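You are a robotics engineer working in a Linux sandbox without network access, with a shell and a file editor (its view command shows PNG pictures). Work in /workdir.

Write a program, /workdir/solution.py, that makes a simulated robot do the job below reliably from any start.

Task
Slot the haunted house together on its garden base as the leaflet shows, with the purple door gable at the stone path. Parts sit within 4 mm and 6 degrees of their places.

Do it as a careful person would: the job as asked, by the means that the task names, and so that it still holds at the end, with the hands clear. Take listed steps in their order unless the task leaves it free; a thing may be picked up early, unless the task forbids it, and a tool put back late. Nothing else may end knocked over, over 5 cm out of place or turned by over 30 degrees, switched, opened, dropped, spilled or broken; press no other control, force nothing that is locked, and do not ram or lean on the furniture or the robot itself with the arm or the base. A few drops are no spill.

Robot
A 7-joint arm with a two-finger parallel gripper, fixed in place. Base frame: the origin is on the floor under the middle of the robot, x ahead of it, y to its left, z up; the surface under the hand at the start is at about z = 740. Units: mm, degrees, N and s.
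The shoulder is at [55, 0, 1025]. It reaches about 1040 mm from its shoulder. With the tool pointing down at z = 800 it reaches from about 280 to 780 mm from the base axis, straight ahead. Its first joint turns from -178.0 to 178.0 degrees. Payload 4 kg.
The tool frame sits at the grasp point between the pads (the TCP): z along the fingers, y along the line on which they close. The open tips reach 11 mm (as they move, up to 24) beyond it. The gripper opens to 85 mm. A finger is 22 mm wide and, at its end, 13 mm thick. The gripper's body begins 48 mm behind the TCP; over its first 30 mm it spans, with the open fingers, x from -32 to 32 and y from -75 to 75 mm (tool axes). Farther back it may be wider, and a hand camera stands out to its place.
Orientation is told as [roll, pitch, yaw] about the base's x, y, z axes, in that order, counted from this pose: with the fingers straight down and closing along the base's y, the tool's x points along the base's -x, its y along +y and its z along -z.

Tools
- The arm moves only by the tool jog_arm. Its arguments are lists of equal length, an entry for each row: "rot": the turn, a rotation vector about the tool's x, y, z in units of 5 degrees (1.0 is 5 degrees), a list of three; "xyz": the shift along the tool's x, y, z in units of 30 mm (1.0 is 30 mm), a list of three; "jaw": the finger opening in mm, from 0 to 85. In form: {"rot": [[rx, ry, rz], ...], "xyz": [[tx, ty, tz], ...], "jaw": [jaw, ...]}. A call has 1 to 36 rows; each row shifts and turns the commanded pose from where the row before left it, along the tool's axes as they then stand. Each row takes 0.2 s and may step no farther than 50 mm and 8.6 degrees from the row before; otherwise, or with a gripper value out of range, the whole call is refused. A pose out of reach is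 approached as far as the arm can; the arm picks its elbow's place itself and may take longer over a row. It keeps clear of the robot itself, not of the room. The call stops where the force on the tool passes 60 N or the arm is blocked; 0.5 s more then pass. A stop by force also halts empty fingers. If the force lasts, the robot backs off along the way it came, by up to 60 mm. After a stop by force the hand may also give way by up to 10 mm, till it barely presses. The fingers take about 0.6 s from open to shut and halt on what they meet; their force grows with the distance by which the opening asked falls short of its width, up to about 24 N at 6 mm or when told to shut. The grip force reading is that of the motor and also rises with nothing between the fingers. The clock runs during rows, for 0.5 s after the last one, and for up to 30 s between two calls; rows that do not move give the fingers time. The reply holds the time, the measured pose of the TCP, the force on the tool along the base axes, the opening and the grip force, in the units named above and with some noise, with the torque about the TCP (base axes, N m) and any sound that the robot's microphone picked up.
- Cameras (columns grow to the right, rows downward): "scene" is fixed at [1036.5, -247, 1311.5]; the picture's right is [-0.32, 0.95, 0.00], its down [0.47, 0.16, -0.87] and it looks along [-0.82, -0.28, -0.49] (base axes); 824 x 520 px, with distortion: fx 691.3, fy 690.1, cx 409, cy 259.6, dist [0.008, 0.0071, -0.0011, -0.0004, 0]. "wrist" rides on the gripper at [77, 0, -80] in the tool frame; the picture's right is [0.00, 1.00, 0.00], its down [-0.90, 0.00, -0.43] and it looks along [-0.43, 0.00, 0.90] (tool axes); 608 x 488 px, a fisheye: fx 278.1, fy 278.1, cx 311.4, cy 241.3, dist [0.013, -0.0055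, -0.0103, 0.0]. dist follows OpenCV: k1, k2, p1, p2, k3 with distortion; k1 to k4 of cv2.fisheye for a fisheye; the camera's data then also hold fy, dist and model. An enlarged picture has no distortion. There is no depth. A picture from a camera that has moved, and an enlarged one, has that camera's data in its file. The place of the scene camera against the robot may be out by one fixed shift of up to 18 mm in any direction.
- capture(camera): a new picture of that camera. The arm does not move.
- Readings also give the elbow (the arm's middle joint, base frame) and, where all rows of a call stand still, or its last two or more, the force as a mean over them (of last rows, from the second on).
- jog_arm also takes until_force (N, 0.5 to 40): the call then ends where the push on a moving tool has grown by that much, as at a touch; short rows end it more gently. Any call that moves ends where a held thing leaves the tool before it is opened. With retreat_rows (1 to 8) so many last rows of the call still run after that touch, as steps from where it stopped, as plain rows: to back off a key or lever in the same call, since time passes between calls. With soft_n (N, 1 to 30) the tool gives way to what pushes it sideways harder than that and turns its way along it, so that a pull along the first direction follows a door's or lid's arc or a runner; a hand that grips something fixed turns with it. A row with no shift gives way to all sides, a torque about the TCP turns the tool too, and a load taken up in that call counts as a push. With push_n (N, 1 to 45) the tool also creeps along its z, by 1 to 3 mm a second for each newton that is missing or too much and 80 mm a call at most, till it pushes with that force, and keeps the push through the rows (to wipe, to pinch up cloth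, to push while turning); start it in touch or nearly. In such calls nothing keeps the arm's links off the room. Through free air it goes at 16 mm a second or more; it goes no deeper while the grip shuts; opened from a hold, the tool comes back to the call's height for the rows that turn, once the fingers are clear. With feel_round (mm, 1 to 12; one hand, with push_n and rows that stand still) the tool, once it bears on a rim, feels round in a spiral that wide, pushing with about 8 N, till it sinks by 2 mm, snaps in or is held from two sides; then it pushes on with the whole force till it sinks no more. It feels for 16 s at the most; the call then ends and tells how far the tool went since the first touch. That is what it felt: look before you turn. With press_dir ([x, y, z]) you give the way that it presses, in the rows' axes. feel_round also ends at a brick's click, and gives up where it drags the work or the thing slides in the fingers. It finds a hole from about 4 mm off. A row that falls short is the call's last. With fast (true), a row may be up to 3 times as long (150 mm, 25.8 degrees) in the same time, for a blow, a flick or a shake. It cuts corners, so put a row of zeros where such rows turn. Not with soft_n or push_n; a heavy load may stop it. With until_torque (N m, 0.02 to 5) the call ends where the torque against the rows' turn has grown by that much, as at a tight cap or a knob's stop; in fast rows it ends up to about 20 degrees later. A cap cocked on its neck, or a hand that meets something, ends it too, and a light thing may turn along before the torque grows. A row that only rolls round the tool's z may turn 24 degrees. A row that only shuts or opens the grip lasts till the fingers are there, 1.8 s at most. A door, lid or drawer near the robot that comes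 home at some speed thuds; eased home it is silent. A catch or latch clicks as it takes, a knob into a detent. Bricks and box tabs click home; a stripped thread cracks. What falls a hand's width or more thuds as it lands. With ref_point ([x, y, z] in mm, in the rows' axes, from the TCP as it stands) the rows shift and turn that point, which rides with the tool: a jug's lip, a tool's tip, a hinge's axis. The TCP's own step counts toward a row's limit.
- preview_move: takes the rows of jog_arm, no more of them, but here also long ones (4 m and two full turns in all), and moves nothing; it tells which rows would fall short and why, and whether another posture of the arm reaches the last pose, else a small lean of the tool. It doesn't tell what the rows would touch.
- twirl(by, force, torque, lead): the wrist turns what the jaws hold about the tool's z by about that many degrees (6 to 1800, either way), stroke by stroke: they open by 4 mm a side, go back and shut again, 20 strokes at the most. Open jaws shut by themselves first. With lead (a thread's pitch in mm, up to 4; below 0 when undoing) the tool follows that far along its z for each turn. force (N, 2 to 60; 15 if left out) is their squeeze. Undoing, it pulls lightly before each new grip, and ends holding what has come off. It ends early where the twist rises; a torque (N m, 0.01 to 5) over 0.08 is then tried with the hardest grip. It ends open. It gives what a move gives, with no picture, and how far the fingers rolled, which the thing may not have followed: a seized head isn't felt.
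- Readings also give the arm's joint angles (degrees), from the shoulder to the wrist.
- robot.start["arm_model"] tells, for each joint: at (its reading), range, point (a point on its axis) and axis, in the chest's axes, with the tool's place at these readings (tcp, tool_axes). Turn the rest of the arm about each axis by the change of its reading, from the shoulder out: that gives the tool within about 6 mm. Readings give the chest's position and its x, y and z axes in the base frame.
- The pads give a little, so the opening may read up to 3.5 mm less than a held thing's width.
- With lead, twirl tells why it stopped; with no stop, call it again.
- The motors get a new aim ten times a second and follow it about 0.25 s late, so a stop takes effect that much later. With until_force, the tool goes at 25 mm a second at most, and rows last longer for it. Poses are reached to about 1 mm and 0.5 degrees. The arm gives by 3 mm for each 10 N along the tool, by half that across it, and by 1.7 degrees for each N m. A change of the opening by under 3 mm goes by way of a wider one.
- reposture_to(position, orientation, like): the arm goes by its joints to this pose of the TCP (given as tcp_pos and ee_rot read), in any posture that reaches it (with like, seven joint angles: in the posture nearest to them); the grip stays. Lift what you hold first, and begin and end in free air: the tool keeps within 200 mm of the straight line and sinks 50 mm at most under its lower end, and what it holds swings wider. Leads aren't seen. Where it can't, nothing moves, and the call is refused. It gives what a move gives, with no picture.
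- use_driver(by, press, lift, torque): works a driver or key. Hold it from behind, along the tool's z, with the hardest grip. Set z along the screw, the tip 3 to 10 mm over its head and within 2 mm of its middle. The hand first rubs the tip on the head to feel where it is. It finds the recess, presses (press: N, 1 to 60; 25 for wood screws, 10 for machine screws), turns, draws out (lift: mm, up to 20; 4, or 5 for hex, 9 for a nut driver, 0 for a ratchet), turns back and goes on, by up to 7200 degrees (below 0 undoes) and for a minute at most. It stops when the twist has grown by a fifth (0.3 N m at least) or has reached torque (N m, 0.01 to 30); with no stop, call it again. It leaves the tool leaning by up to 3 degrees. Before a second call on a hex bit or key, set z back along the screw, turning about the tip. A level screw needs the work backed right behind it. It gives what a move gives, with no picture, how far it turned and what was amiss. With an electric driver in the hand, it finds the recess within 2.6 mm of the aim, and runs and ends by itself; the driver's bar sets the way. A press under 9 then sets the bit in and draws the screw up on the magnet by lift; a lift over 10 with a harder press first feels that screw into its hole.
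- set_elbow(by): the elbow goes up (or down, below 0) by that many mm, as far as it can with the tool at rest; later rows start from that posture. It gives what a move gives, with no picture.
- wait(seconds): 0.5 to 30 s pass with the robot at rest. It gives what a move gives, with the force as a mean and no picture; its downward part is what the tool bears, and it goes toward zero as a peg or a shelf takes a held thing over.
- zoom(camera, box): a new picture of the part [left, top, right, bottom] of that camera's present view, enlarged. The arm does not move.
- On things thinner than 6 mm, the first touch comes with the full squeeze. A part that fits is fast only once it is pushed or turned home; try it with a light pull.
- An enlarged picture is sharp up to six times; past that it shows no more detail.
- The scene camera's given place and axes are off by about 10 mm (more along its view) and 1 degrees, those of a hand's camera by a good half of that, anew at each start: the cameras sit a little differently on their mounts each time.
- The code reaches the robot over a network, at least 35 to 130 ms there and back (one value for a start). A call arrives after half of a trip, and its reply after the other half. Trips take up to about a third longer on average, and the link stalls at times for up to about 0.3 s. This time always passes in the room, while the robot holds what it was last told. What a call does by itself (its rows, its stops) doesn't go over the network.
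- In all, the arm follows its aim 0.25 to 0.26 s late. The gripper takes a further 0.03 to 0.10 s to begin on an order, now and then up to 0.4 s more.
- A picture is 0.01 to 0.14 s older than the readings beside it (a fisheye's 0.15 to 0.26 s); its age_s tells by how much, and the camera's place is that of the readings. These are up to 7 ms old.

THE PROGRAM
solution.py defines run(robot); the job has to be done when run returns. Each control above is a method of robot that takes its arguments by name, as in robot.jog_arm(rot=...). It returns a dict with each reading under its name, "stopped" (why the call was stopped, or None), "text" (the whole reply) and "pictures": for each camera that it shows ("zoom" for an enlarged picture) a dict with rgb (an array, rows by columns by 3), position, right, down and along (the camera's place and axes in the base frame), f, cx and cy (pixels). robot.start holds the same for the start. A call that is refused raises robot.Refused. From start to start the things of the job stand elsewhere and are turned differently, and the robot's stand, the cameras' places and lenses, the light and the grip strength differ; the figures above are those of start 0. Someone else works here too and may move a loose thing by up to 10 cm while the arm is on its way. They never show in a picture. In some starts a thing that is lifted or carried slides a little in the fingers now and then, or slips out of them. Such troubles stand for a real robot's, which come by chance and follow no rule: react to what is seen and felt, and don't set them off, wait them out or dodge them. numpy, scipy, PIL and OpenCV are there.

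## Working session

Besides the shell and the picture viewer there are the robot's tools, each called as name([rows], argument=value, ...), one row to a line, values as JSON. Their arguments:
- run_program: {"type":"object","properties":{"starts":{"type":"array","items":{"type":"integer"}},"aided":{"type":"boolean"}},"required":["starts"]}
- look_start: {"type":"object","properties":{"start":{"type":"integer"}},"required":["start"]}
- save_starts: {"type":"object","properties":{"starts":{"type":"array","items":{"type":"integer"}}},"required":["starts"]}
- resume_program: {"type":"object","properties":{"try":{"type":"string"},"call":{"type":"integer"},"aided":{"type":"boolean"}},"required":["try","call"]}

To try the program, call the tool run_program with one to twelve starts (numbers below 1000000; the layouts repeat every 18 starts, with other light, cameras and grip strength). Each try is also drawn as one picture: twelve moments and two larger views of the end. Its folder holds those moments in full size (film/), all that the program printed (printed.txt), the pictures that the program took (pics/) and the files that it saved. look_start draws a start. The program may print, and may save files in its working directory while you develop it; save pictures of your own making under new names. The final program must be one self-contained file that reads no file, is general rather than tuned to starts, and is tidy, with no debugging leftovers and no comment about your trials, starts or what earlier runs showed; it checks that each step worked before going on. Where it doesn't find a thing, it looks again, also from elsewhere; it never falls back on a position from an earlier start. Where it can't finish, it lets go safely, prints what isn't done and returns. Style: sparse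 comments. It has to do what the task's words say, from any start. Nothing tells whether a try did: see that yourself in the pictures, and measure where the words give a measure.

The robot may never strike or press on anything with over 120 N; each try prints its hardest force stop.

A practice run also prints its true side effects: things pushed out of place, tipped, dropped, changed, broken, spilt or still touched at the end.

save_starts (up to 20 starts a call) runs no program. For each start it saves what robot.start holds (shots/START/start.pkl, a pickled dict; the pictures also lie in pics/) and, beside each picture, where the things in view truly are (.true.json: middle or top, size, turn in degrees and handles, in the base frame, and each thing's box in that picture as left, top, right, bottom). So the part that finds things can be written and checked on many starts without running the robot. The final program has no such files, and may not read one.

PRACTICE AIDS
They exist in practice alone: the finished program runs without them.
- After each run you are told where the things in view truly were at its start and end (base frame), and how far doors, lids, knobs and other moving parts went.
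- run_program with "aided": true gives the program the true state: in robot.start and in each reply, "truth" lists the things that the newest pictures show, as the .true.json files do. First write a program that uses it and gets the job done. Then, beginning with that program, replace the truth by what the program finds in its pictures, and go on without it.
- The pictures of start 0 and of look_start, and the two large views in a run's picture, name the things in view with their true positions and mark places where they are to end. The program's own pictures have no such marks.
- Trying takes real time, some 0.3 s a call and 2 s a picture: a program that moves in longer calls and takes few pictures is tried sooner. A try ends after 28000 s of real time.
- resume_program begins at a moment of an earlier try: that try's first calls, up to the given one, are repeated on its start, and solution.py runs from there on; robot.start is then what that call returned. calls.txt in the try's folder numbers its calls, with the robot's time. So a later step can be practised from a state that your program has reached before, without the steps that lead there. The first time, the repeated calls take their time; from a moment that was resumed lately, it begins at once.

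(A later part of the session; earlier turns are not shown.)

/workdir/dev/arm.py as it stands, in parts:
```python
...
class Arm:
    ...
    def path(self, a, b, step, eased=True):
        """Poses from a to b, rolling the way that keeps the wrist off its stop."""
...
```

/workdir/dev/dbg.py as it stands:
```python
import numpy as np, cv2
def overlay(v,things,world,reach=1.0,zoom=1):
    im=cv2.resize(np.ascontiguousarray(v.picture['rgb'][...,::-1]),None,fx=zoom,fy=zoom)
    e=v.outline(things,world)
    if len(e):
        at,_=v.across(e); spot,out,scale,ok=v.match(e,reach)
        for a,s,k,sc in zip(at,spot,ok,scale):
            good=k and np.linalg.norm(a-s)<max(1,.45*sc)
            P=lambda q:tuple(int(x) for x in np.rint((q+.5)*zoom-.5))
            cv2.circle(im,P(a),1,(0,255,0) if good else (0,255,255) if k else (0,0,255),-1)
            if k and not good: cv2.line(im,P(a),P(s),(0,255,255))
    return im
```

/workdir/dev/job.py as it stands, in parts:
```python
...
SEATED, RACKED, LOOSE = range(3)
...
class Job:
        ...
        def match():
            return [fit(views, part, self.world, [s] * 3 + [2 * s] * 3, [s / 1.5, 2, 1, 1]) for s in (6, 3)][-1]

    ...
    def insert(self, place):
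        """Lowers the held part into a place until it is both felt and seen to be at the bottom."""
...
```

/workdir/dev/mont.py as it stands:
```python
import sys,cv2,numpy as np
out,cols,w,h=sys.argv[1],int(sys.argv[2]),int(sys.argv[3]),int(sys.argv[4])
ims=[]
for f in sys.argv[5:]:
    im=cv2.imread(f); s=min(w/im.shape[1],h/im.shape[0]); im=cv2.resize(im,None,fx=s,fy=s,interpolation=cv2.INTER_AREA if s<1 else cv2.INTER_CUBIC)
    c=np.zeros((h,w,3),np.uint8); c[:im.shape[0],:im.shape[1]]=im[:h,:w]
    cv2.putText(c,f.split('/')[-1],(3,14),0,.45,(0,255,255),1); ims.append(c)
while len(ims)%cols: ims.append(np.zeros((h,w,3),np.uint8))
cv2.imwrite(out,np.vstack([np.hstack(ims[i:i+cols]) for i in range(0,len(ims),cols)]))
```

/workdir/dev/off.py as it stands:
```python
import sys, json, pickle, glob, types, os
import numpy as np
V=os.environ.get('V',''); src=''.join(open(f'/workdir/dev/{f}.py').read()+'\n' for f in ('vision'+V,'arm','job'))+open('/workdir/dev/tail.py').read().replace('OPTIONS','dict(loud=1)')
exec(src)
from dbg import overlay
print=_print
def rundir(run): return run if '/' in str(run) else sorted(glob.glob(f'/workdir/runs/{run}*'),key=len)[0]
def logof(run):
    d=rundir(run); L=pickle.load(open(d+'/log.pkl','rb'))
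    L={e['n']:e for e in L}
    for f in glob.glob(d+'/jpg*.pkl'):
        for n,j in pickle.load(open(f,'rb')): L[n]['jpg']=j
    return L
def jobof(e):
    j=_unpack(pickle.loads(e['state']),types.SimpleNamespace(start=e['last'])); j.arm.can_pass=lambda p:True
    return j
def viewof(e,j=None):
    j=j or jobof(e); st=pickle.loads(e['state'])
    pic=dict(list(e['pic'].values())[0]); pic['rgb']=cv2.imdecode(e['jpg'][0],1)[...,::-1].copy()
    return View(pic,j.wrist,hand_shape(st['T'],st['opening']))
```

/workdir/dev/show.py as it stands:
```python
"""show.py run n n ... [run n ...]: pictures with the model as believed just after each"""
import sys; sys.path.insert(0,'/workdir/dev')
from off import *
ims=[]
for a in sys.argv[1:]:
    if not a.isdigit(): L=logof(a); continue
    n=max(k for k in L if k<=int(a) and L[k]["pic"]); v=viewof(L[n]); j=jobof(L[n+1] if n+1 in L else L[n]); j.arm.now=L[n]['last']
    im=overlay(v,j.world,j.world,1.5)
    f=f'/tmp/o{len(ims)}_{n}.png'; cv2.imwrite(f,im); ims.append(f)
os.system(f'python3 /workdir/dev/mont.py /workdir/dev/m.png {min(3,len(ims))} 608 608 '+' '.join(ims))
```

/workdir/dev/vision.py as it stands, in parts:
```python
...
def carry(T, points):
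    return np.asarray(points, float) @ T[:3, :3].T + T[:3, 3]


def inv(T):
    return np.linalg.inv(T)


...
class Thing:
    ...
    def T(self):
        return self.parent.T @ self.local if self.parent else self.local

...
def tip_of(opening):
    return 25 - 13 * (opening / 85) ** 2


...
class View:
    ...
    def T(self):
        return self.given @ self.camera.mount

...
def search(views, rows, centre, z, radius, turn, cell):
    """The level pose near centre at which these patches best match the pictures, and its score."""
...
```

```bash
cd /workdir; for s in 141 142 148 149 143 136 140; do echo == $s; awk '/DROP/{f=1} f' runs/023_start$s/dbg.txt | grep -v "relocate\|preview\|hunt\|entry\|down\|seated\|check\|find" | grep -A9 "way 1\|drag" | cut -c1-170 | grep -v "^--" | head -60; done > /tmp/o.txt; wc /tmp/o.txt; head -150 /tmp/o.txt
```

```text
  187  2579 14418 /tmp/o.txt
== 141
[59 133s] plan window gable cost 191 stage 2>2 on rack way 1 40 at [  0. -10.] tilt 28 28 stretch 532 661 twist -7 -96
[64 149s]   at grip False [ 0.28 -0.29 -0.96  0.15 -0.07 -0.12] [-0.5, 1.0, 0.3]
[65 150s]   grip 40.0 22.5 [-0.2, -1.7, 2.0]
[66 150s]   hold 0.92 [0.35 0.92] [ 1.12 -0.54  0.49  0.5  -0.1  -0.1 ]
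[66 150s]      truth: est-true [ 0.1 -0.2 -0.3] tilt est/true 89.8 90 
[68 152s]   hold 0.94 [0.35 0.94] [-0.03 -0.01  0.2  -0.3  -0.07 -0.15]
[68 152s]      truth: est-true [ 0.3 -0.6 -0.7] tilt est/true 90.0 90 
[71 160s]   laid 11.999978191266678 [ 0.71  0.54 -0.51] 40.0
[81 176s] inspect window gable 0.82 [  36.9 -623.6  758. ] [[-0.0, 0.0, 1.0], [-1.0, 0.04, -0.0]]
[81 176s]      truth: est-true [-0.5  0.1 -0.6] tilt est/true 90.0 90 
== 142
== 148
[103 206s] drag door gable 48 -257 [ -0. -20.   0.] [-10.  -3.  53.  -6. -11. -60.]
[106 219s]   touch [ 0.2 -0.3 -0.2]
[107 224s]   dragged [  2.7 -22.6  -2.3] [0.3, -0.4, 5.4]
[126 269s] inspect door gable 0.80 [ 378.3 -658.5  754. ] [[-0.11, 0.19, -0.98], [0.93, -0.34, -0.17]]
[126 269s]      truth: est-true [-0.4  0.1  0.9] tilt est/true 100.0 100 
[127 269s] plan door gable cost 347 stage 2>2 on base way 1 79.4 at [-0. 77.] tilt 20 28 stretch 712 709 twist 42 -156
[132 289s]   at grip False [-0.92  0.02 -0.52  0.09  0.09  0.24] [-0.1, 0.4, 1.4]
[133 290s]   grip 79.5 41.4 [0.0, -0.2, 3.9]
[134 290s]   hold 0.85 [0.35 0.85] [-1.1  -0.57 -0.09  0.7  -0.78 -0.57]
[134 290s]      truth: est-true [-0.7  0.2 -0.1] tilt est/true 100.7 100 
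[136 292s]   hold 0.86 [0.35 0.86] [ 0.08 -0.   -0.11  0.13  0.13  0.05]
[136 292s]      truth: est-true [-1.1  0.   0.1] tilt est/true 100.6 101 
[140 311s]   laid 125.94066080378002 [ 0.42 -2.17 -0.27] 79.5
[151 330s] inspect door gable 0.92 [ 161.5 -582.4  758.3] [[-0.0, -0.01, -1.0], [-0.54, 0.84, -0.0]]
[151 330s]      truth: est-true [ 1.  -0.2 -0.5] tilt est/true 90.2 90 
== 149
[47 108s] plan window gable cost 157 stage 2>2 on base way 1 70.9 at [47. 35.] tilt 28 28 stretch 631 535 twist 86 57
[53 128s]   at grip False [-0.56 -0.16 -0.04  0.3   0.04  0.17] [0.3, 0.7, 1.6]
[54 130s] Setback: the grip missed the window gable
[72 179s] inspect window gable 0.94 [ 277.3 -602.8  757.5] [[-0.0, -0.0, 1.0], [0.69, 0.72, 0.0]]
[72 179s]      truth: est-true [ 0.3 -0.4  0.3] tilt est/true 89.8 90 
[73 179s] plan window gable cost 173 stage 2>2 on base way 1 40 at [ 0. -3.] tilt 28 28 stretch 608 544 twist -59 -34
[76 194s]   at grip False [ 0.65  0.33 -0.48  0.19 -0.03  0.09] [0.1, -0.4, 1.1]
[77 196s]   grip 40.1 25.3 [-0.2, 0.5, 3.5]
[78 196s]   hold 0.83 [0.35 0.83] [-0.47  0.33  0.31 -1.7   2.02  1.84]
[78 196s]      truth: est-true [ 0.1 -3.3 -0.2] tilt est/true 91.9 90 <<<<<
[80 198s]   hold 0.81 [0.35 0.81] [ 0.14  0.15 -0.21 -0.31 -0.63 -0.5 ]
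[80 198s]      truth: est-true [ 0.8 -2.2  0.5] tilt est/true 91.3 90 <<<<<
[83 204s]   laid 12.000020975200414 [0.77 1.13 0.06] 40.1
[93 217s] inspect window gable 0.83 [ 243.9 -582.5  757.1] [[-0.0, 0.01, 1.0], [0.34, 0.94, -0.01]]
[93 217s]      truth: est-true [ 0.3 -0.8 -0.3] tilt est/true 90.4 90 
== 143
[75 156s] plan door gable cost 258 stage 2>2 on base way 1 70.9 at [-47.  35.] tilt 28 28 stretch 515 668 twist 41 -89
[80 174s]   at grip False [1.23 0.47 2.21 0.16 0.03 0.19] [-0.5, -0.2, 0.2]
[81 175s]   grip 71.0 37.9 [0.3, -1.0, 4.0]
[82 175s]   hold 0.90 [0.35 0.9 ] [ 2.27  0.03  1.36 -0.41  0.21  0.93]
[82 175s]      truth: est-true [-0.3  0.9 -0. ] tilt est/true 89.6 90 
[84 177s]   hold 0.89 [0.35 0.89] [ 0.12 -0.1   0.22 -0.17  0.07 -0.04]
[84 177s]      truth: est-true [-0.6  0.6 -0.4] tilt est/true 89.3 90 
[87 192s]   laid 128.90932115524026 [-1.98  0.76 -0.44] 71.0
[97 208s] inspect door gable 0.74 [ 214.9 -618.8  757. ] [[0.0, -0.0, 1.0], [-0.33, 0.94, 0.0]]
[97 208s]      truth: est-true [-0.4  0.4  0.2] tilt est/true 89.9 90 
[98 208s] plan door gable cost 189 stage 2>2 on base way 1 70.9 at [-47.  35.] tilt 28 28 stretch 669 668 twist -89 -89
[101 226s]   at grip False [-1.6   0.01  0.12 -0.04  0.04 -0.23] [0.5, -0.2, 0.4]
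[102 227s] Setback: the grip missed the door gable
[120 277s] inspect door gable 0.71 [ 186.4 -631.7  757.2] [[0.0, -0.01, -1.0], [-0.74, 0.67, -0.01]]
[120 277s]      truth: est-true [-0.5 -0.5 -0.3] tilt est/true 90.3 90 
[121 277s] plan door gable cost 187 stage 2>2 on base way 1 79.4 at [-0. 76.] tilt 28 28 stretch 518 479 twist 38 -16
[124 292s]   at grip False [-0.34  0.31  0.86  0.15 -0.15 -0.15] [-0.9, -0.5, -0.4]
[125 293s]   grip 76.8 37.6 [-0.6, 0.8, 5.6]
[126 293s]   hold 0.85 [0.35 0.85] [ 2.91  0.78  0.53  1.73  0.41 -0.49]
[126 293s]      truth: est-true [-0.2 -0.5  0.3] tilt est/true 90.8 91 
[127 295s] Setback: the door gable slipped
[128 296s]     !! stopped in row 3: the held thing left the tool; the commanded pose is now the measured one
[128 296s] Setback: the arm was stopped in row 3: the held thing left the tool; the commanded pose is now the measured one
[146 346s] inspect door gable 0.85 [ 179.8 -651.9  757.2] [[-0.0, -0.0, -1.0], [-0.79, 0.61, 0.0]]
[146 346s]      truth: est-true [ 0.4 -0.5 -0.1] tilt est/true 90.0 90 
[147 346s] plan door gable cost 207 stage 2>2 on base way 1 70.9 at [47. 35.] tilt 28 28 stretch 572 689 twist -53 -88
[152 363s]   at grip False [ 0.19 -0.44  1.21  0.12 -0.29 -0.03] [0.9, 0.6, -0.1]
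[153 365s] Setback: the grip missed the door gable
[171 410s] inspect door gable 0.86 [ 158.8 -676.2  757.4] [[-0.0, -0.0, -1.0], [-0.98, 0.2, 0.0]]
[171 410s]      truth: est-true [-0.1 -0.7 -0.2] tilt est/true 89.8 90 
[172 410s] plan door gable cost 223 stage 2>2 on base way 1 79.4 at [-0. 76.] tilt 28 28 stretch 646 500 twist 72 12
[177 429s]   at grip False [-1.   -1.07  1.28  0.29 -0.03  0.03] [-0.2, 0.5, -0.5]
[178 430s]     !! stopped in row 1: the held thing left the tool; the commanded pose is now the measured one
[178 430s] Setback: the grip missed the door gable
[196 482s] inspect door gable 0.84 [ 170.9 -706.1  757.3] [[-0.0, 0.0, 1.0], [-1.0, -0.01, -0.0]]
[196 482s]      truth: est-true [ 0.1  0.7 -0.4] tilt est/true 90.0 90 
[197 482s] plan door gable cost 261 stage 2>2 on base way 1 70.9 at [-47.  35.] tilt 28 28 stretch 530 680 twist -10 -79
[203 499s]   at grip False [-0.18  0.31  1.42 -0.16 -0.13  0.04] [0.9, -1.0, 0.3]
[204 501s]   grip 70.3 37.5 [-0.5, 0.5, 6.0]
[205 501s]   hold 0.88 [0.35 0.88] [ 2.93 -0.09  1.5  -0.28  0.08  0.  ]
[205 501s]      truth: est-true [ 0.3  0.9 -0.8] tilt est/true 89.8 90 
[207 503s]   hold 0.88 [0.35 0.88] [-0.32 -0.04 -0.03 -0.19 -0.01 -0.02]
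[207 503s]      truth: est-true [-0.5  0.5 -0.4] tilt est/true 89.6 90 
[208 504s]     !! stopped in row 4: the held thing left the tool; the commanded pose is now the measured one
[208 504s] Setback: the arm was stopped in row 4: the held thing left the tool; the commanded pose is now the measured one
[226 551s] inspect door gable 0.87 [ 166.1 -708.5  757.6] [[-0.0, -0.0, 1.0], [-0.99, -0.13, -0.0]]
[227 551s] plan door gable cost 248 stage 2>2 on base way 1 70.9 at [-47.  35.] tilt 28 28 stretch 526 700 twist -3 -82
[232 567s]   at grip False [-0.99  0.41  1.46 -0.02  0.04  0.15] [-0.3, -0.4, 1.1]
[233 568s]   grip 70.8 37.2 [0.7, -0.1, 6.3]
[234 568s]   hold 0.89 [0.35 0.89] [ 4.31  0.18  2.78 -1.46 -0.09  1.49]
[234 568s]      truth: est-true [-0.1  0.6 -0.3] tilt est/true 89.8 90 
[236 570s]   hold 0.91 [0.35 0.91] [-0.25 -0.06  0.13 -0.22  0.48  0.  ]
[236 570s]      truth: est-true [-0.4  0.8 -0.1] tilt est/true 89.2 90 
[238 577s]     !! stopped in row 3: the held thing left the tool; the commanded pose is now the measured one
[238 577s] Setback: the arm was stopped in row 3: the held thing left the tool; the commanded pose is now the measured one
[256 624s] inspect door gable 0.92 [ 194.3 -692.5  757.2] [[0.0, 0.0, 1.0], [-0.84, 0.54, 0.0]]
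[257 624s] plan door gable cost 214 stage 2>2 on base way 1 79.4 at [-0. 76.] tilt 28 28 stretch 603 531 twist 48 15
[260 640s]   at grip False [-0.14  1.18  1.65  0.09  0.41  0.04] [-0.2, -0.2, -0.7]
[261 642s]   grip 79.3 37.8 [0.1, 0.7, 4.7]
[262 642s]   hold 0.86 [0.35 0.86] [ 0.72 -0.36  0.1   0.34 -0.06  0.19]
== 136
[74 160s] plan door gable cost 317 stage 2>2 on base way 1 70.9 at [47. 35.] tilt 24 28 stretch 704 648 twist 15 -9
[80 180s]   at grip True [ 1.15 -0.61 -3.74 -0.09 -0.12 -0.19] [-0.6, 0.6, 0.8]
[80 180s] Setback: the grip missed the door gable
[97 224s] inspect door gable 0.89 [ 264.9 -758.9  756.6] [[0.2, -0.0, 0.98], [-0.83, -0.53, 0.17]]
[97 224s]      truth: est-true [-0.  -0.1 -0.8] tilt est/true 80.1 80 
[98 224s] plan door gable cost 345 stage 2>2 on base way 1 70.9 at [47. 35.] tilt 24 28 stretch 704 648 twist 15 -9
[103 241s]   at grip True [ 0.85 -0.28 -3.34 -0.05  0.07 -0.28] [0.6, 0.8, 0.1]
[103 241s] Setback: the grip missed the door gable
[120 280s] inspect door gable 0.79 [ 264.6 -758.8  756.8] [[-0.2, 0.0, -0.98], [-0.83, -0.53, 0.17]]
[120 280s]      truth: est-true [ 0.3 -0.1 -0.6] tilt est/true 80.1 80 
[121 280s] plan door gable cost 372 stage 2>2 on base way 1 70.9 at [-47.  35.] tilt 24 28 stretch 704 649 twist 15 -9
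[127 299s]   at grip True [ 1.14 -0.28 -2.54 -0.02  0.09 -0.1 ] [-0.3, 1.6, 0.8]
[127 299s] Setback: the grip missed the door gable
[144 345s] inspect door gable 0.86 [ 264.8 -758.9  756.8] [[0.2, -0.0, 0.98], [-0.83, -0.53, 0.17]]
[144 345s]      truth: est-true [-0.1  0.1 -0.8] tilt est/true 80.1 80 
[145 345s] plan door gable cost 389 stage 2>2 on base way 1 70.9 at [47. 35.] tilt 24 28 stretch 704 648 twist 15 -9
[151 364s]   at grip False [ 1.09 -0.3  -2.24 -0.04 -0.07  0.19] [-0.3, 0.8, 1.3]
[152 365s]   grip 70.9 36.5 [0.0, 0.4, 2.4]
[153 365s]   hold 0.82 [0.35 0.82] [ 0.14 -0.09 -0.04  0.74  0.29  0.19]
[153 365s]      truth: est-true [-0.3 -0.5 -0. ] tilt est/true 80.8 81 
[155 367s]   hold 0.80 [0.35 0.8 ] [-0.27  0.06  0.25 -0.31 -0.47 -0.43]
[155 367s]      truth: est-true [-0.6 -0.2  0.2] tilt est/true 80.4 81 
[158 377s]   laid 82.44081382155923 [ 0.25 -0.09  0.02] 70.9
[168 390s] inspect door gable 0.82 [ 158.7 -734.9  757.6] [[-0.0, 0.0, 1.0], [-1.0, 0.01, -0.0]]
[168 390s]      truth: est-true [ 0.5 -0.1 -0.5] tilt est/true 90.1 90 
[169 390s] plan door gable cost 286 stage 2>2 on base way 1 70.9 at [47. 35.] tilt 28 28 stretch 649 648 twist -9 -9
[174 408s]   at grip False [-1.08 -0.12  1.89  0.06 -0.02 -0.09] [-0.7, 0.3, 0.8]
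[175 409s]   grip 71.0 36.8 [0.1, -0.6, 2.4]
[176 409s]   hold 0.75 [0.35 0.75] [ 0.25  0.04 -0.14 -0.14  0.47 -0.01]
[176 409s]      truth: est-true [-0.3 -0.3 -0.6] tilt est/true 90.0 90 
[178 411s]   hold 0.78 [0.35 0.78] [-0.2   0.03  0.66 -0.1  -0.18 -0.34]
[178 411s]      truth: est-true [ 0.3 -0.8 -0.4] tilt est/true 89.7 90 
[181 416s]   laid 12.000012953234204 [ 0.48 -0.08  0.16] 71.0
[191 430s] inspect door gable 0.78 [ 158.3 -733.7  757.7] [[0.01, 0.0, 1.0], [-1.0, 0.02, 0.01]]
[191 430s]      truth: est-true [-0.7 -0.  -0.1] tilt est/true 89.7 90 
[192 430s] plan door gable cost 331 stage 2>2 on base way 1 70.9 at [47. 35.] tilt 28 28 stretch 647 619 twist -10 -10
[197 448s]   at grip False [-0.9   0.61  1.59  0.26 -0.1  -0.18] [-0.1, 0.1, 0.2]
[198 449s]   grip 70.8 36.5 [0.1, -0.4, 0.8]
[199 449s]   hold 0.79 [0.35 0.79] [ 0.52 -0.13  0.22 -0.75 -0.26 -0.11]
[199 449s]      truth: est-true [-0.1  0.5  0.3] tilt est/true 89.1 90 
[201 451s]   hold 0.75 [0.35 0.75] [-0.65 -0.27  0.42 -0.09 -0.43 -0.2 ]
[201 451s]      truth: est-true [ 0.5 -0.5  0.2] tilt est/true 88.9 90 
[204 456s]   laid 13.849092221868887 [0.78 0.12 4.93] 70.8
[214 470s] inspect door gable 0.85 [ 158.4 -704.7  757.7] [[0.01, 0.0, 1.0], [-1.0, 0.01, 0.01]]
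```

View /workdir/runs/023_start136/film.png

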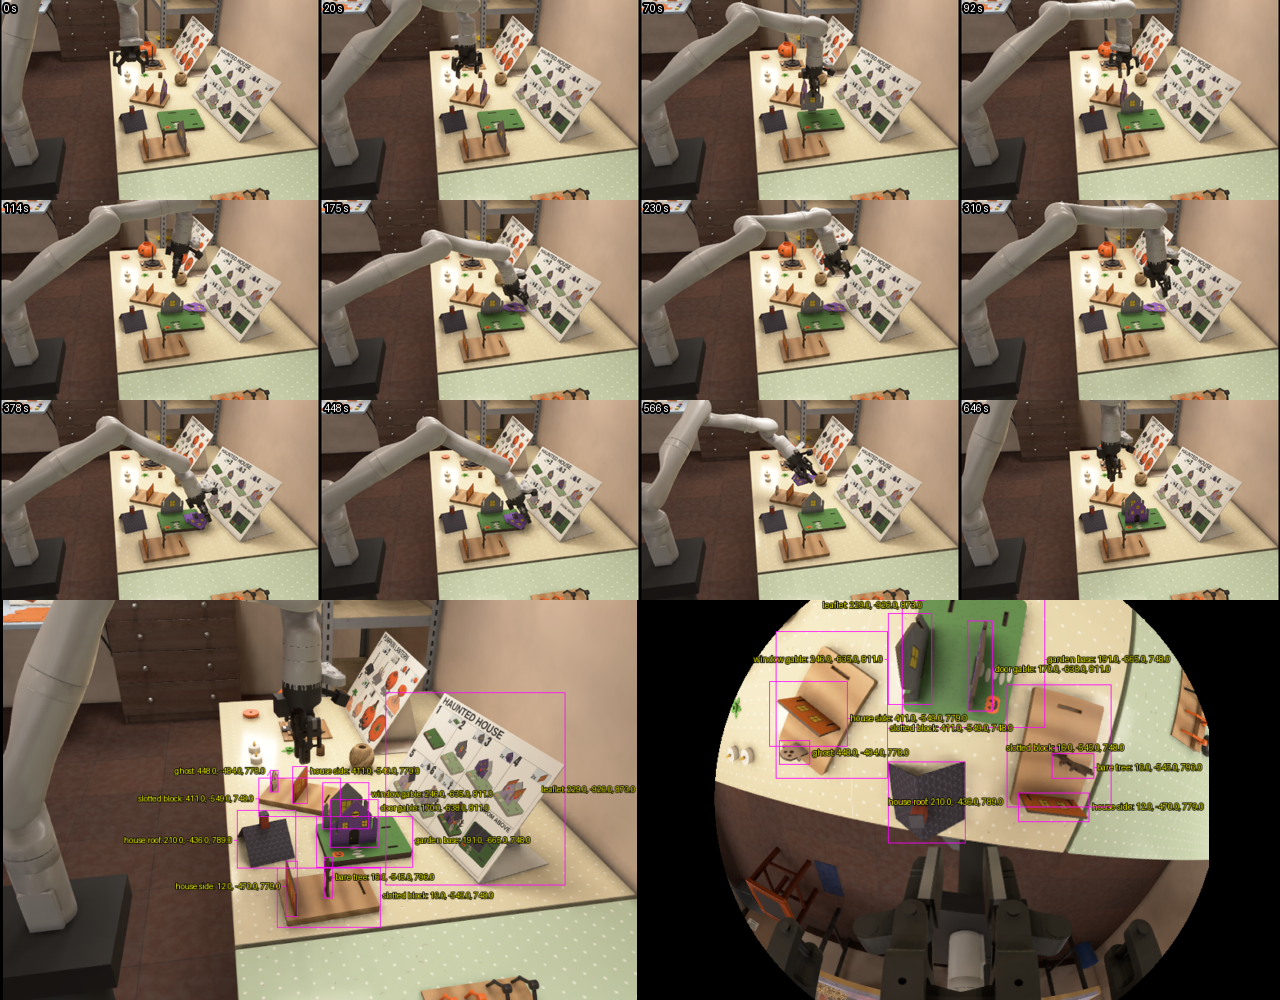

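```bash
cd /workdir; export OMP_NUM_THREADS=1; python3 dev/show.py 023_start143 82 126 205 234 262 023_start149 78; grep -n "relocate base\|find base" runs/023_start143/dbg.txt | cut -c1-100 | head -20
```

```text
14:[28 62s]   relocate base 0.94 [ 0.15 -0.09  0.    0.    0.   -0.04]
15:[30 68s]   relocate base 0.90 [-0.08  0.89  0.    0.    0.   -0.02]
20:[37 78s]   relocate base 0.86 [-0.22 -0.42  0.    0.    0.    0.13]
24:[42 86s]   relocate base 0.93 [-0.38 -0.02  0.    0.    0.   -0.06]
```

View /workdir/dev/m.png

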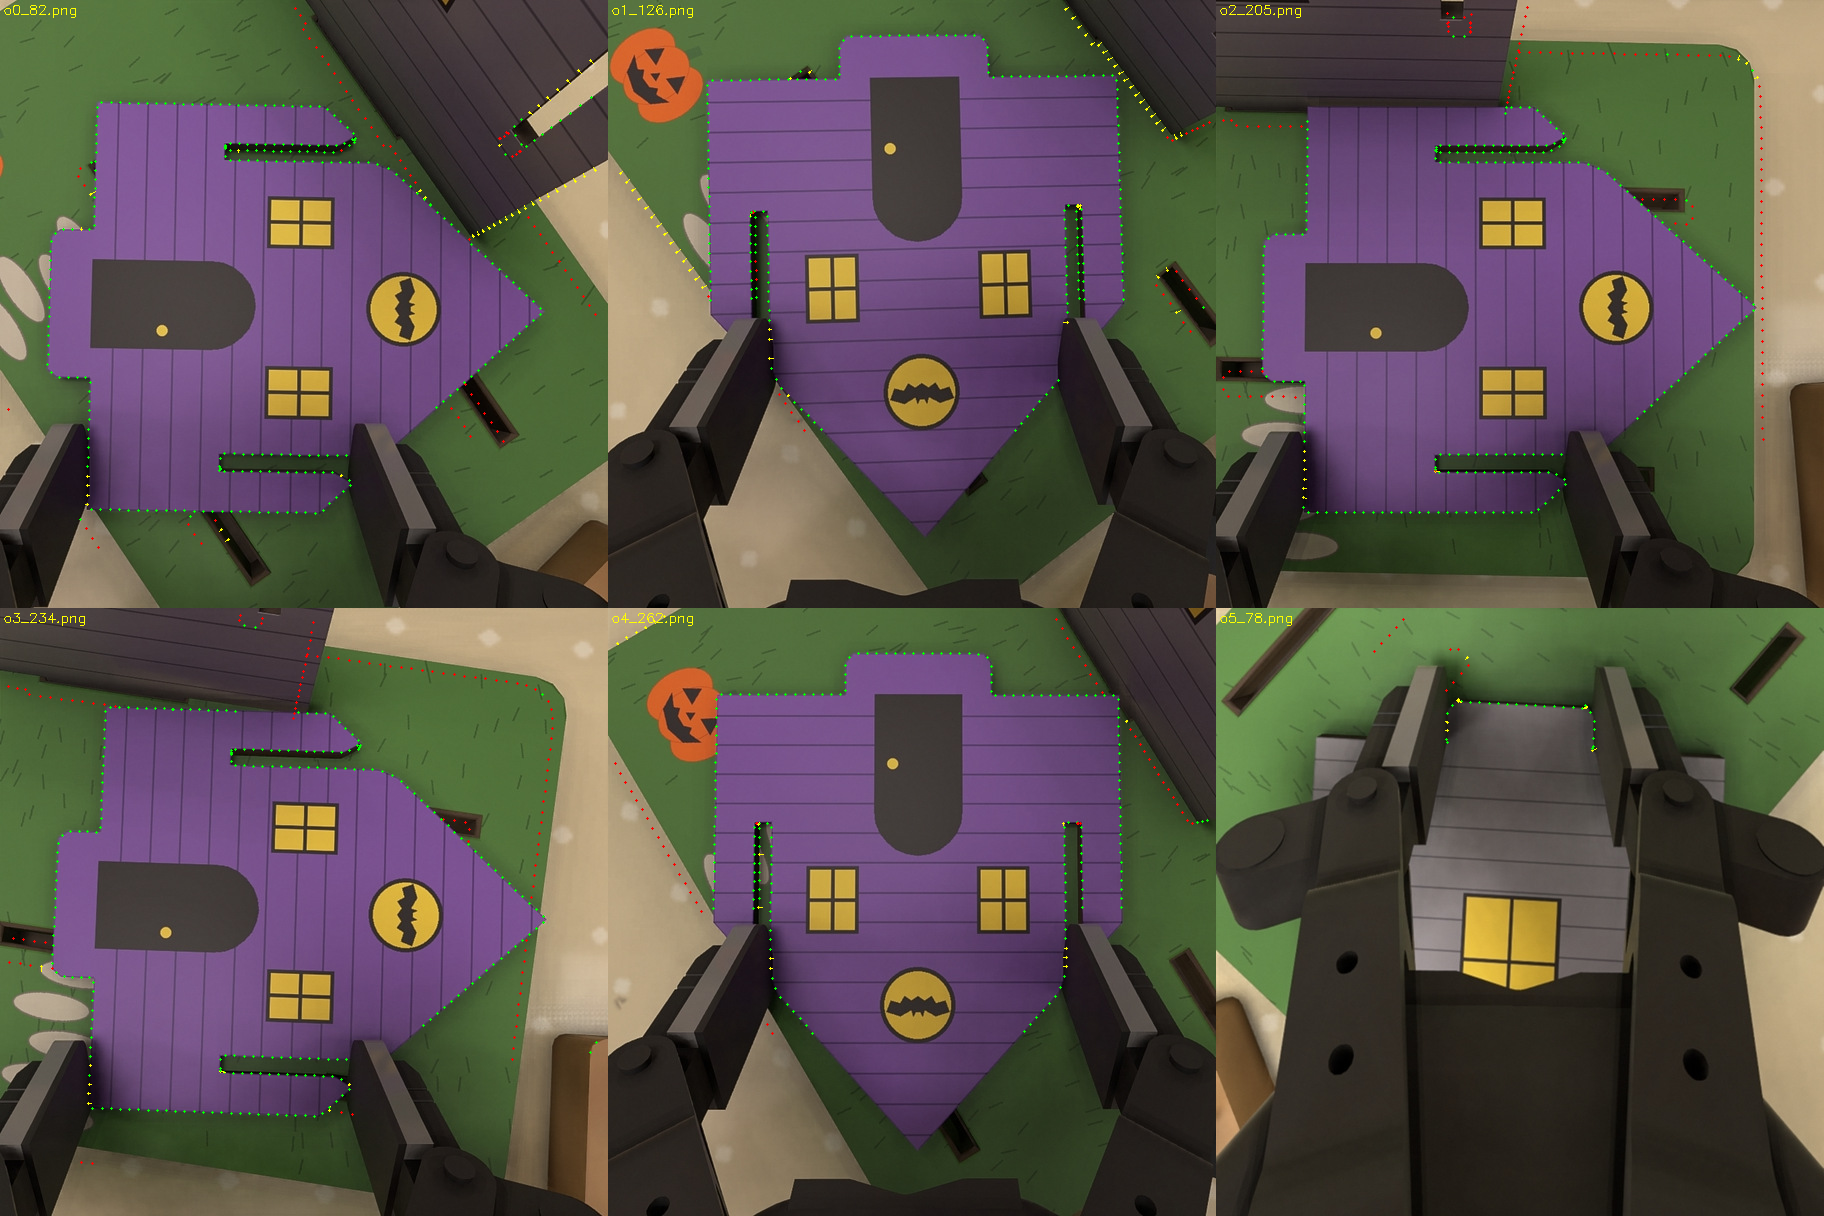

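```bash
cd /workdir; f(){ awk -v a=$2 -v b=$3 '{n=substr($1,2)+0} n>=a && n<=b' runs/$1/dbg.txt | grep -v "preview" | cut -c1-190; }; f 023_start141 81 125; echo; f 023_start149 93 160; echo; f 023_start136 214 250
```

```text
[81 176s] inspect window gable 0.82 [  36.9 -623.6  758. ] [[-0.0, 0.0, 1.0], [-1.0, 0.04, -0.0]]
[81 176s]      truth: est-true [-0.5  0.1 -0.6] tilt est/true 90.0 90 
[83 176s] plan window gable cost 110 stage 2>1 on rack way 2 4 at [  0. 133.] tilt 50 0 stretch 698 653 twist 7 -92
[89 194s]   at grip False [-0.   -0.34  1.06  0.3  -0.17 -0.17] [0.9, -0.2, -0.2]
[91 196s]   pinch 0.2 18.6 [-1.2, -0.6, 0.5]
[91 196s]      truth: est-true [ -0.8 -22.9  -5.6] tilt est/true 90.0 124 <<<<<
[93 200s] Setback: the grip missed the window gable
[103 214s] hunt window gable 0.93+0.80 0.15+0.60 0.30+0.60 0.15+0.59 0.14+0.59 0.26+0.58 0.25+0.58 0.18+0.57 0.08+0.80 0.09+0.80 0.13+0.80 0.13+0.80
[111 243s] inspect window gable 0.76 [  41.2 -623.5  756.9] [[-0.01, -0.0, 1.0], [-1.0, 0.02, -0.01]]
[111 243s]      truth: est-true [-0.6 -1.  -0.8] tilt est/true 90.6 90 
[113 243s] plan window gable cost 122 stage 2>1 on rack way 2 4 at [  0. 138.] tilt 50 0 stretch 702 653 twist 7 -90
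[119 261s]   at grip False [ 0.18  0.22  1.54  0.1  -0.04  0.02] [-1.8, -0.5, 0.1]
[121 263s]   pinch 11.0 23.0 [0.5, 0.1, 1.4]
[121 263s]      truth: est-true [-0.4 -2.   6.2] tilt est/true 90.6 89 <<<<<
[123 266s]   grip 3.9 19.1 [-0.6, 0.0, 0.2]
[124 266s]   hold 0.92 [0.35 0.76 0.76 0.77 0.92 0.91] [ 0.09  0.2  -4.83 -0.57 -0.17 -0.03]
[124 266s]      truth: est-true [-1.  -0.1 -4.7] tilt est/true 50.7 51 <<<<<

[93 217s] inspect window gable 0.83 [ 243.9 -582.5  757.1] [[-0.0, 0.01, 1.0], [0.34, 0.94, -0.01]]
[93 217s]      truth: est-true [ 0.3 -0.8 -0.3] tilt est/true 90.4 90 
[94 217s] plan window gable cost 102 stage 2>0 on base way 2 4 at [  0. 138.] tilt 50 0 stretch 412 720 twist -133 79
[99 238s]   at grip False [-0.81 -0.62  2.84  0.2  -0.18 -0.02] [0.0, -0.1, 0.8]
[101 240s]   pinch 12.0 25.3 [-0.4, 0.3, 2.2]
[101 240s]      truth: est-true [ 0.7 -2.8  3.8] tilt est/true 90.4 88 <<<<<
[103 244s]   grip 3.9 21.3 [0.2, 0.4, 0.8]
[104 244s]   hold 0.92 [0.35 0.81 0.82 0.92 0.92 0.62] [ 0.16  0.35  3.83 -0.23  0.35 -0.13]
[104 244s]      truth: est-true [ 1.  -0.1  1.7] tilt est/true 50.4 51 
[106 246s]   hold 0.93 [0.35 0.9  0.9  0.9  0.93 0.62 0.61] [ 0.29  0.2  -0.21 -0.17  0.07 -0.04]
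[106 246s]      truth: est-true [ 0.3 -0.8  2.1] tilt est/true 50.6 51 <<<<<
[109 258s]   relocate base 0.06 [-3.38  3.    0.    0.    0.    4.21]
[110 258s] find base 0.78 0.95 [ 237.5 -652.9  755.3   -0.    -0.  -175.1]
[112 260s]   relocate base 0.94 [0.58 1.04 0.   0.   0.   0.02]
[114 267s]   relocate base 0.93 [-0.25 -0.1   0.    0.    0.   -0.05]
[115 267s]   hold 0.90 [0.35 0.9  0.79 0.79 0.79 0.79 0.48] [-0.3  -0.52  8.49  0.16  0.21  0.14]
[115 267s]      truth: est-true [ 1.6  0.4 10.2] tilt est/true 0.7 1 <<<<<
[115 267s] Setback: the place of the window gable is out of reach
[130 312s] hunt window gable 0.92+0.48 0.92+0.39 0.16+0.38 0.17+0.37 0.20+0.36 0.92+0.35 0.22+0.32 0.10+0.31 0.09+0.48 0.10+0.48 0.08+0.48 0.08+0.48
[138 345s] inspect window gable 0.85 [ 239.  -598.8  757.6] [[0.0, -0.0, 1.0], [0.34, 0.94, 0.0]]
[138 345s]      truth: est-true [ 0.4 -0.3  0.3] tilt est/true 89.9 90 
[139 345s] plan window gable cost 98 stage 2>1 on rack way 2 4 at [  0. 138.] tilt 50 0 stretch 423 695 twist -131 -82
[145 366s]   at grip False [-0.44 -0.4   1.99  0.3  -0.02  0.11] [-0.5, 0.3, -0.8]
[147 368s]   pinch 10.3 24.9 [0.3, -0.9, 2.0]
[147 368s]      truth: est-true [ 0.3 -3.3  5.7] tilt est/true 89.9 88 <<<<<
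[149 372s]   grip 3.9 21.3 [0.0, 0.3, -0.7]
[150 372s]   hold 0.92 [0.35 0.72 0.92 0.92 0.48] [ 0.3   0.26  4.45 -0.65 -0.27 -0.  ]
[150 372s]      truth: est-true [ 0.6 -0.7  2.3] tilt est/true 50.8 51 <<<<<
[152 374s]   hold 0.93 [0.35 0.9  0.9  0.78 0.91 0.93 0.61] [ 0.41  0.62 -1.4   0.01 -0.04 -0.17]
[152 374s]      truth: est-true [ 0.2 -0.5  0.5] tilt est/true 50.7 51 
[154 380s]   relocate rack 0.89 [ 0.31 -0.35  0.    0.    0.    0.12]
[156 386s]   relocate rack 0.89 [-0.45  0.12  0.    0.    0.   -0.03]
[157 386s]   hold 0.93 [0.35 0.77 0.77 0.93 0.93 0.93 0.62] [-0.09 -0.39 -0.16  0.48  0.14  0.  ]
[157 386s]      truth: est-true [ 0.4 -0.3  0.1] tilt est/true 0.1 0 
[160 391s]   entry [ 0.46 -0.41 13.94] [ 0.27  0.04 -0.29]

[214 470s] inspect door gable 0.85 [ 158.4 -704.7  757.7] [[0.01, 0.0, 1.0], [-1.0, 0.01, 0.01]]
[214 470s]      truth: est-true [-0.6 -0.1 -0.2] tilt est/true 89.7 90 
[215 470s] plan door gable cost 191 stage 2>2 on base way 1 79.4 at [-0. 76.] tilt 28 28 stretch 705 677 twist 83 83
[220 488s]   at grip False [-0.52 -0.66  0.93 -0.    0.22 -0.26] [-0.2, 0.8, -0.5]
[221 490s] Setback: the grip missed the door gable
[231 507s] hunt door gable 0.89+0.23 0.89+0.06 0.89+-0.08 0.07+-0.14 0.12+-0.14 0.08+-0.16 0.10+-0.16 0.12+-0.16 0.11+0.23 0.11+0.23 0.04+0.23 0.02+0.23
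[239 540s] inspect door gable 0.81 [ 175.1 -739.3  757.9] [[0.01, 0.0, 1.0], [-1.0, -0.07, 0.01]]
[239 540s]      truth: est-true [-0.   0.2  0.1] tilt est/true 89.5 90 
[240 540s] plan door gable cost 291 stage 2>2 on rack way 1 70.9 at [45. 35.] tilt 44 44 stretch 583 616 twist -6 -53
[247 558s]   at grip False [-1.95  0.57  1.64 -0.19  0.01 -0.26] [0.2, 0.1, 0.3]
[248 559s]   grip 71.0 36.4 [-0.3, 0.4, 0.0]
[249 559s]   hold 0.65 [0.35 0.65] [-0.17 -0.03  0.26 -1.14 -1.48 -0.5 ]
[249 559s]      truth: est-true [-0.1  1.8  0.4] tilt est/true 88.1 90 <<<<<
```

```bash
cd /workdir; export OMP_NUM_THREADS=1; cat > dev/t20.py <<'E'
import sys,re; sys.path.insert(0,'/workdir/dev')
from off import *
for d in sorted(sum([glob.glob('/workdir/runs/'+a) for a in sys.argv[1:]],[])):
    txt=open(d+'/dbg.txt').read().split('\n'); L=None; way=None
    for k,line in enumerate(txt):
        m=re.search(r'\] plan (\D+) cost.* way (\d) (\S+) at (\[.*\]) tilt (\d+)',line)
        if m: way=m
        m=re.match(r'\[(\d+) \d+s\] +at grip (\w+) \[(.*?)\]',line)
        if m and way and way[2]=='1':
            L=L or {e['n']:e for e in pickle.load(open(d+'/log.pkl','rb'))}; n=int(m[1]); j=jobof(L[n]); e=L[n+1]
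            p=[p for p in j.parts if p.kind==way[1] and p.stage==LOOSE][0]
            tr=[t for t in (L[n]['truth'] or []) if t['name']==off_name(p.kind)] if 0 else None
            j.arm.now=L[n]['last']; T=j.arm.T; op=L[n]['last']['opening']
            cs=carry(inv(p.T)@T,[(x,y*op/2,tip_of(op)) for x in(-11,11) for y in(-1,1)]); up=np.sign(p.T[2,1]); cs=cs[np.argsort(cs[:,1]*up)[:2]]
            out=[l for l in txt[k:k+12] if 'laid' in l or 'Setback' in l][:1]
            print(d[-12:],n,way[1][:6],way[3],way[4],'tilt',way[5],m[2],'tips',(cs*(1,up,1)).round(1).tolist(),'F',L[n]['last']['contact_force'][2],'->',e['last']['opening'],e['last']['contact_force'][2],out[0].split('] ',1)[1][:36] if out else '')
E
python3 dev/t20.py '023*' '019*' '021*'
```

```text
019_start109 263 tree 13.5 [ 0. 25.] tilt 1 False tips [[-12.6, -1.3, 36.6], [12.2, -1.3, 36.6]] F 0.4 -> 14.1 1.0   laid 13.511390979351063 [0.8  0.44
019_start111 50 window 70.9 [-54.  35.] tilt 0 False tips [[-43.2, -2.4, 77.3], [-65.2, -2.4, 77.4]] F -0.3 -> 70.9 6.3   laid 12.540648055369388 [-1.03 -0.
019_start111 319 side 70 [ 0. 35.] tilt 0 False tips [[-10.5, -2.4, 76.6], [11.5, -2.3, 76.6]] F -0.1 -> 70.0 5.5   laid 128.65168571749882 [-0.7   0.
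019_start111 513 tree 13.5 [ 0. 25.] tilt 18 False tips [[-11.6, -1.9, 35.3], [-11.6, -1.9, 13.3]] F 1.2 -> 13.8 2.0   laid 12.896862790090609 [0.43 0.83
019_start113 50 window 40 [  0. -13.] tilt 0 False tips [[-25.0, -0.6, -23.8], [-25.0, -0.6, -1.8]] F 0.4 -> 40.0 2.8   laid 11.99999570918817 [ 0.87 -0.3
019_start113 183 side 70 [ 0. 35.] tilt 0 False tips [[11.2, -1.6, 76.4], [-10.8, -1.5, 76.4]] F 0.2 -> 70.6 5.1   laid 33.98506141150028 [0.32 0.88 
019_start113 406 tree 13.5 [ 0. 25.] tilt 20 False tips [[-12.5, -1.3, 35.5], [12.2, -1.3, 35.5]] F 0.7 -> 13.8 1.1   laid 12.327596092413728 [ 0.3  -0.
019_start114 167 side 70 [-52.  35.] tilt 0 False tips [[-62.7, -2.2, 75.5], [-62.4, -2.2, -6.5]] F 0.6 -> 70.3 8.9   laid 125.52484017015752 [-1.37  0.
019_start114 312 ghost 29.5 [ 0. 47.] tilt 22 False tips [[-19.8, 0.5, 36.6], [-20.0, 0.5, 58.6]] F -0.6 -> 29.8 1.6 Setback: the ghost slipped
019_start114 341 ghost 29.5 [ 0. 47.] tilt 20 False tips [[-19.0, -0.9, 58.1], [-19.0, -0.9, 36.1]] F 0.3 -> 29.7 2.6   laid 11.999983919598662 [-0.48 -1.
019_start114 425 tree 13.5 [ 0. 25.] tilt 2 False tips [[-11.7, -1.1, 35.4], [13.0, -1.1, 35.3]] F 0.8 -> 14.1 0.4   laid 11.999983919598662 [-1.24  1.
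019_start115 381 tree 13.5 [ 0. 25.] tilt 38 False tips [[-11.9, -4.4, 12.9], [-12.0, -4.4, 34.9]] F 1.0 -> 14.2 -1.6   laid 15.001962242975083 [ 0.43 -0.
019_start116 1100 window 40 [  0. -13.] tilt 1 False tips [[24.7, -3.9, -3.2], [24.7, -3.8, -25.2]] F -0.4 -> 40.3 0.1   laid 87.14417570335331 [-1.41 -1.5
019_start116 1224 window 40 [  0. -13.] tilt 1 False tips [[-26.4, -5.6, -2.2], [-26.4, -5.6, -24.2]] F -0.6 -> 40.0 0.4   laid 16.591570852133373 [0.39 0.92
019_start116 1852 door g 40 [  0. -13.] tilt 0 False tips [[25.5, -1.8, -23.9], [25.5, -1.7, -1.9]] F 0.3 -> 40.0 4.3   laid 32.82811726488478 [-0.44 -0.7
019_start116 2000 door g 70.9 [54. 35.] tilt 0 False tips [[65.9, -3.7, -4.9], [43.9, -3.6, -5.0]] F 0.3 -> 70.9 0.0   laid 12.000007332725204 [1.07 1.22
019_start119 113 side 70 [52. 35.] tilt 0 False tips [[40.8, -2.5, 74.0], [62.8, -2.5, 74.0]] F -0.3 -> 70.0 15.6   laid 102.52525888174989 [-1.43  0.
019_start119 255 ghost 29.5 [ 0. 47.] tilt 17 False tips [[20.5, -0.5, 57.5], [20.5, -0.5, 35.5]] F 0.8 -> 29.8 2.6   laid 12.18866353071951 [0.23 0.04 
019_start121 131 side 70 [52. 35.] tilt 0 False tips [[41.0, -2.1, 75.3], [63.0, -2.0, 75.4]] F 0.8 -> 70.1 4.6   laid 26.038817006370437 [-0.13 -0.
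021_start123 237 window 40 [  0. -13.] tilt 0 False tips [[25.1, -1.4, -3.1], [25.2, -1.4, -25.1]] F 1.4 -> 40.1 3.3   laid 12.3006462484758 [-0.21  1.35
021_start123 261 window 79.4 [ 0. 83.] tilt 0 False tips [[-42.8, -2.8, 94.8], [42.6, -2.7, 94.6]] F 2.2 -> 79.3 6.2   laid 11.999997186522819 [ 0.53 -0.
023_start136 80 door g 70.9 [47. 35.] tilt 24 True tips [[42.8, 1.8, -6.2], [43.0, 2.0, 75.9]] F 0.8 -> 82.1 0.8 Setback: the grip missed the door ga
023_start136 103 door g 70.9 [47. 35.] tilt 24 True tips [[42.7, 1.3, -5.9], [43.0, 1.5, 76.2]] F 0.1 -> 82.1 0.1 Setback: the grip missed the door ga
023_start136 127 door g 70.9 [-47.  35.] tilt 24 True tips [[-43.4, 0.8, -5.9], [-43.5, 0.9, 76.2]] F 0.8 -> 82.1 -0.3 Setback: the grip missed the door ga
023_start136 151 door g 70.9 [47. 35.] tilt 24 False tips [[43.4, 0.5, 76.1], [43.7, 0.6, -6.0]] F 1.3 -> 70.9 2.4   laid 82.44081382155923 [ 0.25 -0.0
023_start136 174 door g 70.9 [47. 35.] tilt 28 False tips [[43.6, -4.1, 76.4], [43.5, -4.1, -5.8]] F 0.8 -> 71.0 2.4   laid 12.000012953234204 [ 0.48 -0.
023_start136 197 door g 70.9 [47. 35.] tilt 28 False tips [[43.7, -3.8, 77.1], [43.4, -3.6, -5.1]] F 0.2 -> 70.8 0.8   laid 13.849092221868887 [0.78 0.12
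023_start136 220 door g 79.4 [-0. 76.] tilt 28 False tips [[-43.1, -3.2, 80.2], [41.9, -3.0, 79.8]] F -0.5 -> 0.0 16.6 Setback: the grip missed the door ga
023_start136 247 door g 70.9 [45. 35.] tilt 44 False tips [[46.0, -4.8, -4.9], [46.1, -4.3, 77.0]] F 0.3 -> 71.0 0.0   laid 126.67668241177341 [ 1.03 -1.
023_start140 81 door g 40 [  0. -10.] tilt 18 False tips [[-25.6, -5.5, -9.1], [25.5, -5.3, -8.9]] F 0.5 -> 40.2 0.1   laid 12.000016625455828 [-1.73 -0.
023_start140 105 door g 70.9 [47. 35.] tilt 28 False tips [[45.4, -3.0, -5.1], [45.1, -2.8, 76.7]] F 0.6 -> 70.3 4.4   laid 127.9347981279983 [-1.42  0.2
023_start141 64 window 40 [  0. -10.] tilt 28 False tips [[-25.1, -1.1, -10.0], [25.7, -1.0, -10.1]] F 0.3 -> 40.0 2.0   laid 11.999978191266678 [ 0.71  0.
023_start143 80 door g 70.9 [-47.  35.] tilt 28 False tips [[-48.3, -3.5, 76.8], [-48.2, -3.2, -5.3]] F 0.2 -> 71.0 4.0   laid 128.90932115524026 [-1.98  0.
023_start143 101 door g 70.9 [-47.  35.] tilt 28 False tips [[-51.8, -2.9, -5.6], [-51.6, -2.7, 76.6]] F 0.4 -> 0.0 13.6 Setback: the grip missed the door ga
023_start143 124 door g 79.4 [-0. 76.] tilt 28 False tips [[-42.8, -3.0, 79.8], [42.1, -2.9, 80.1]] F -0.4 -> 76.8 5.6 Setback: the door gable slipped
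023_start143 152 door g 70.9 [47. 35.] tilt 28 False tips [[49.7, -2.9, 76.1], [49.8, -2.8, -6.3]] F -0.1 -> 0.0 15.1 Setback: the grip missed the door ga
023_start143 177 door g 79.4 [-0. 76.] tilt 28 False tips [[-41.3, -3.8, 80.2], [43.5, -3.5, 80.4]] F -0.5 -> 0.0 5.2 Setback: the grip missed the door ga
023_start143 203 door g 70.9 [-47.  35.] tilt 28 False tips [[-49.8, -3.4, -5.2], [-49.9, -3.2, 76.7]] F 0.3 -> 70.3 6.0 Setback: the arm was stopped in row 
023_start143 232 door g 70.9 [-47.  35.] tilt 28 False tips [[-50.7, -3.7, 76.9], [-50.5, -3.6, -5.3]] F 1.1 -> 70.8 6.3 Setback: the arm was stopped in row 
023_start143 260 door g 79.4 [-0. 76.] tilt 28 False tips [[43.7, -3.6, 79.3], [-41.4, -3.5, 79.3]] F -0.7 -> 79.3 4.7   laid 95.729276292539 [0.26 0.7  0.
023_start143 283 door g 70.9 [-47.  35.] tilt 28 False tips [[-49.3, -3.9, 75.7], [-49.5, -3.8, -6.7]] F 0.7 -> 0.0 12.5 Setback: the grip missed the door ga
023_start143 309 door g 70.9 [47. 35.] tilt 28 False tips [[48.8, -3.1, 76.8], [48.8, -2.9, -5.5]] F 1.4 -> 70.7 4.2   laid 12.00002079782223 [1.44 0.31 
023_start143 333 door g 79.4 [-0. 76.] tilt 28 False tips [[-42.2, -2.3, 79.7], [43.0, -2.2, 79.4]] F 0.1 -> 79.0 -0.9   laid 12.00002079782223 [-0.9   0.4
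023_start143 357 door g 79.4 [-0. 76.] tilt 28 False tips [[42.1, -3.9, 80.8], [-43.1, -3.7, 81.0]] F 0.0 -> 0.2 18.5 Setback: the grip missed the door ga
023_start143 382 door g 79.4 [-0. 76.] tilt 28 False tips [[-42.4, -2.5, 80.8], [42.9, -2.3, 80.3]] F 0.8 -> 78.3 3.1 Setback: the arm was stopped in row 
023_start148 132 door g 79.4 [-0. 77.] tilt 20 False tips [[42.6, -2.0, 72.2], [-42.7, -1.8, 72.4]] F 1.4 -> 79.5 3.9   laid 125.94066080378002 [ 0.42 -2.
023_start149 53 window 70.9 [47. 35.] tilt 28 False tips [[50.8, -2.5, -5.3], [50.8, -2.0, 76.6]] F 1.6 -> 0.0 15.1 Setback: the grip missed the window 
023_start149 76 window 40 [ 0. -3.] tilt 28 False tips [[25.7, -1.4, -3.5], [-25.2, -1.2, -3.5]] F 1.1 -> 40.1 3.5   laid 12.000020975200414 [0.77 1.13
```

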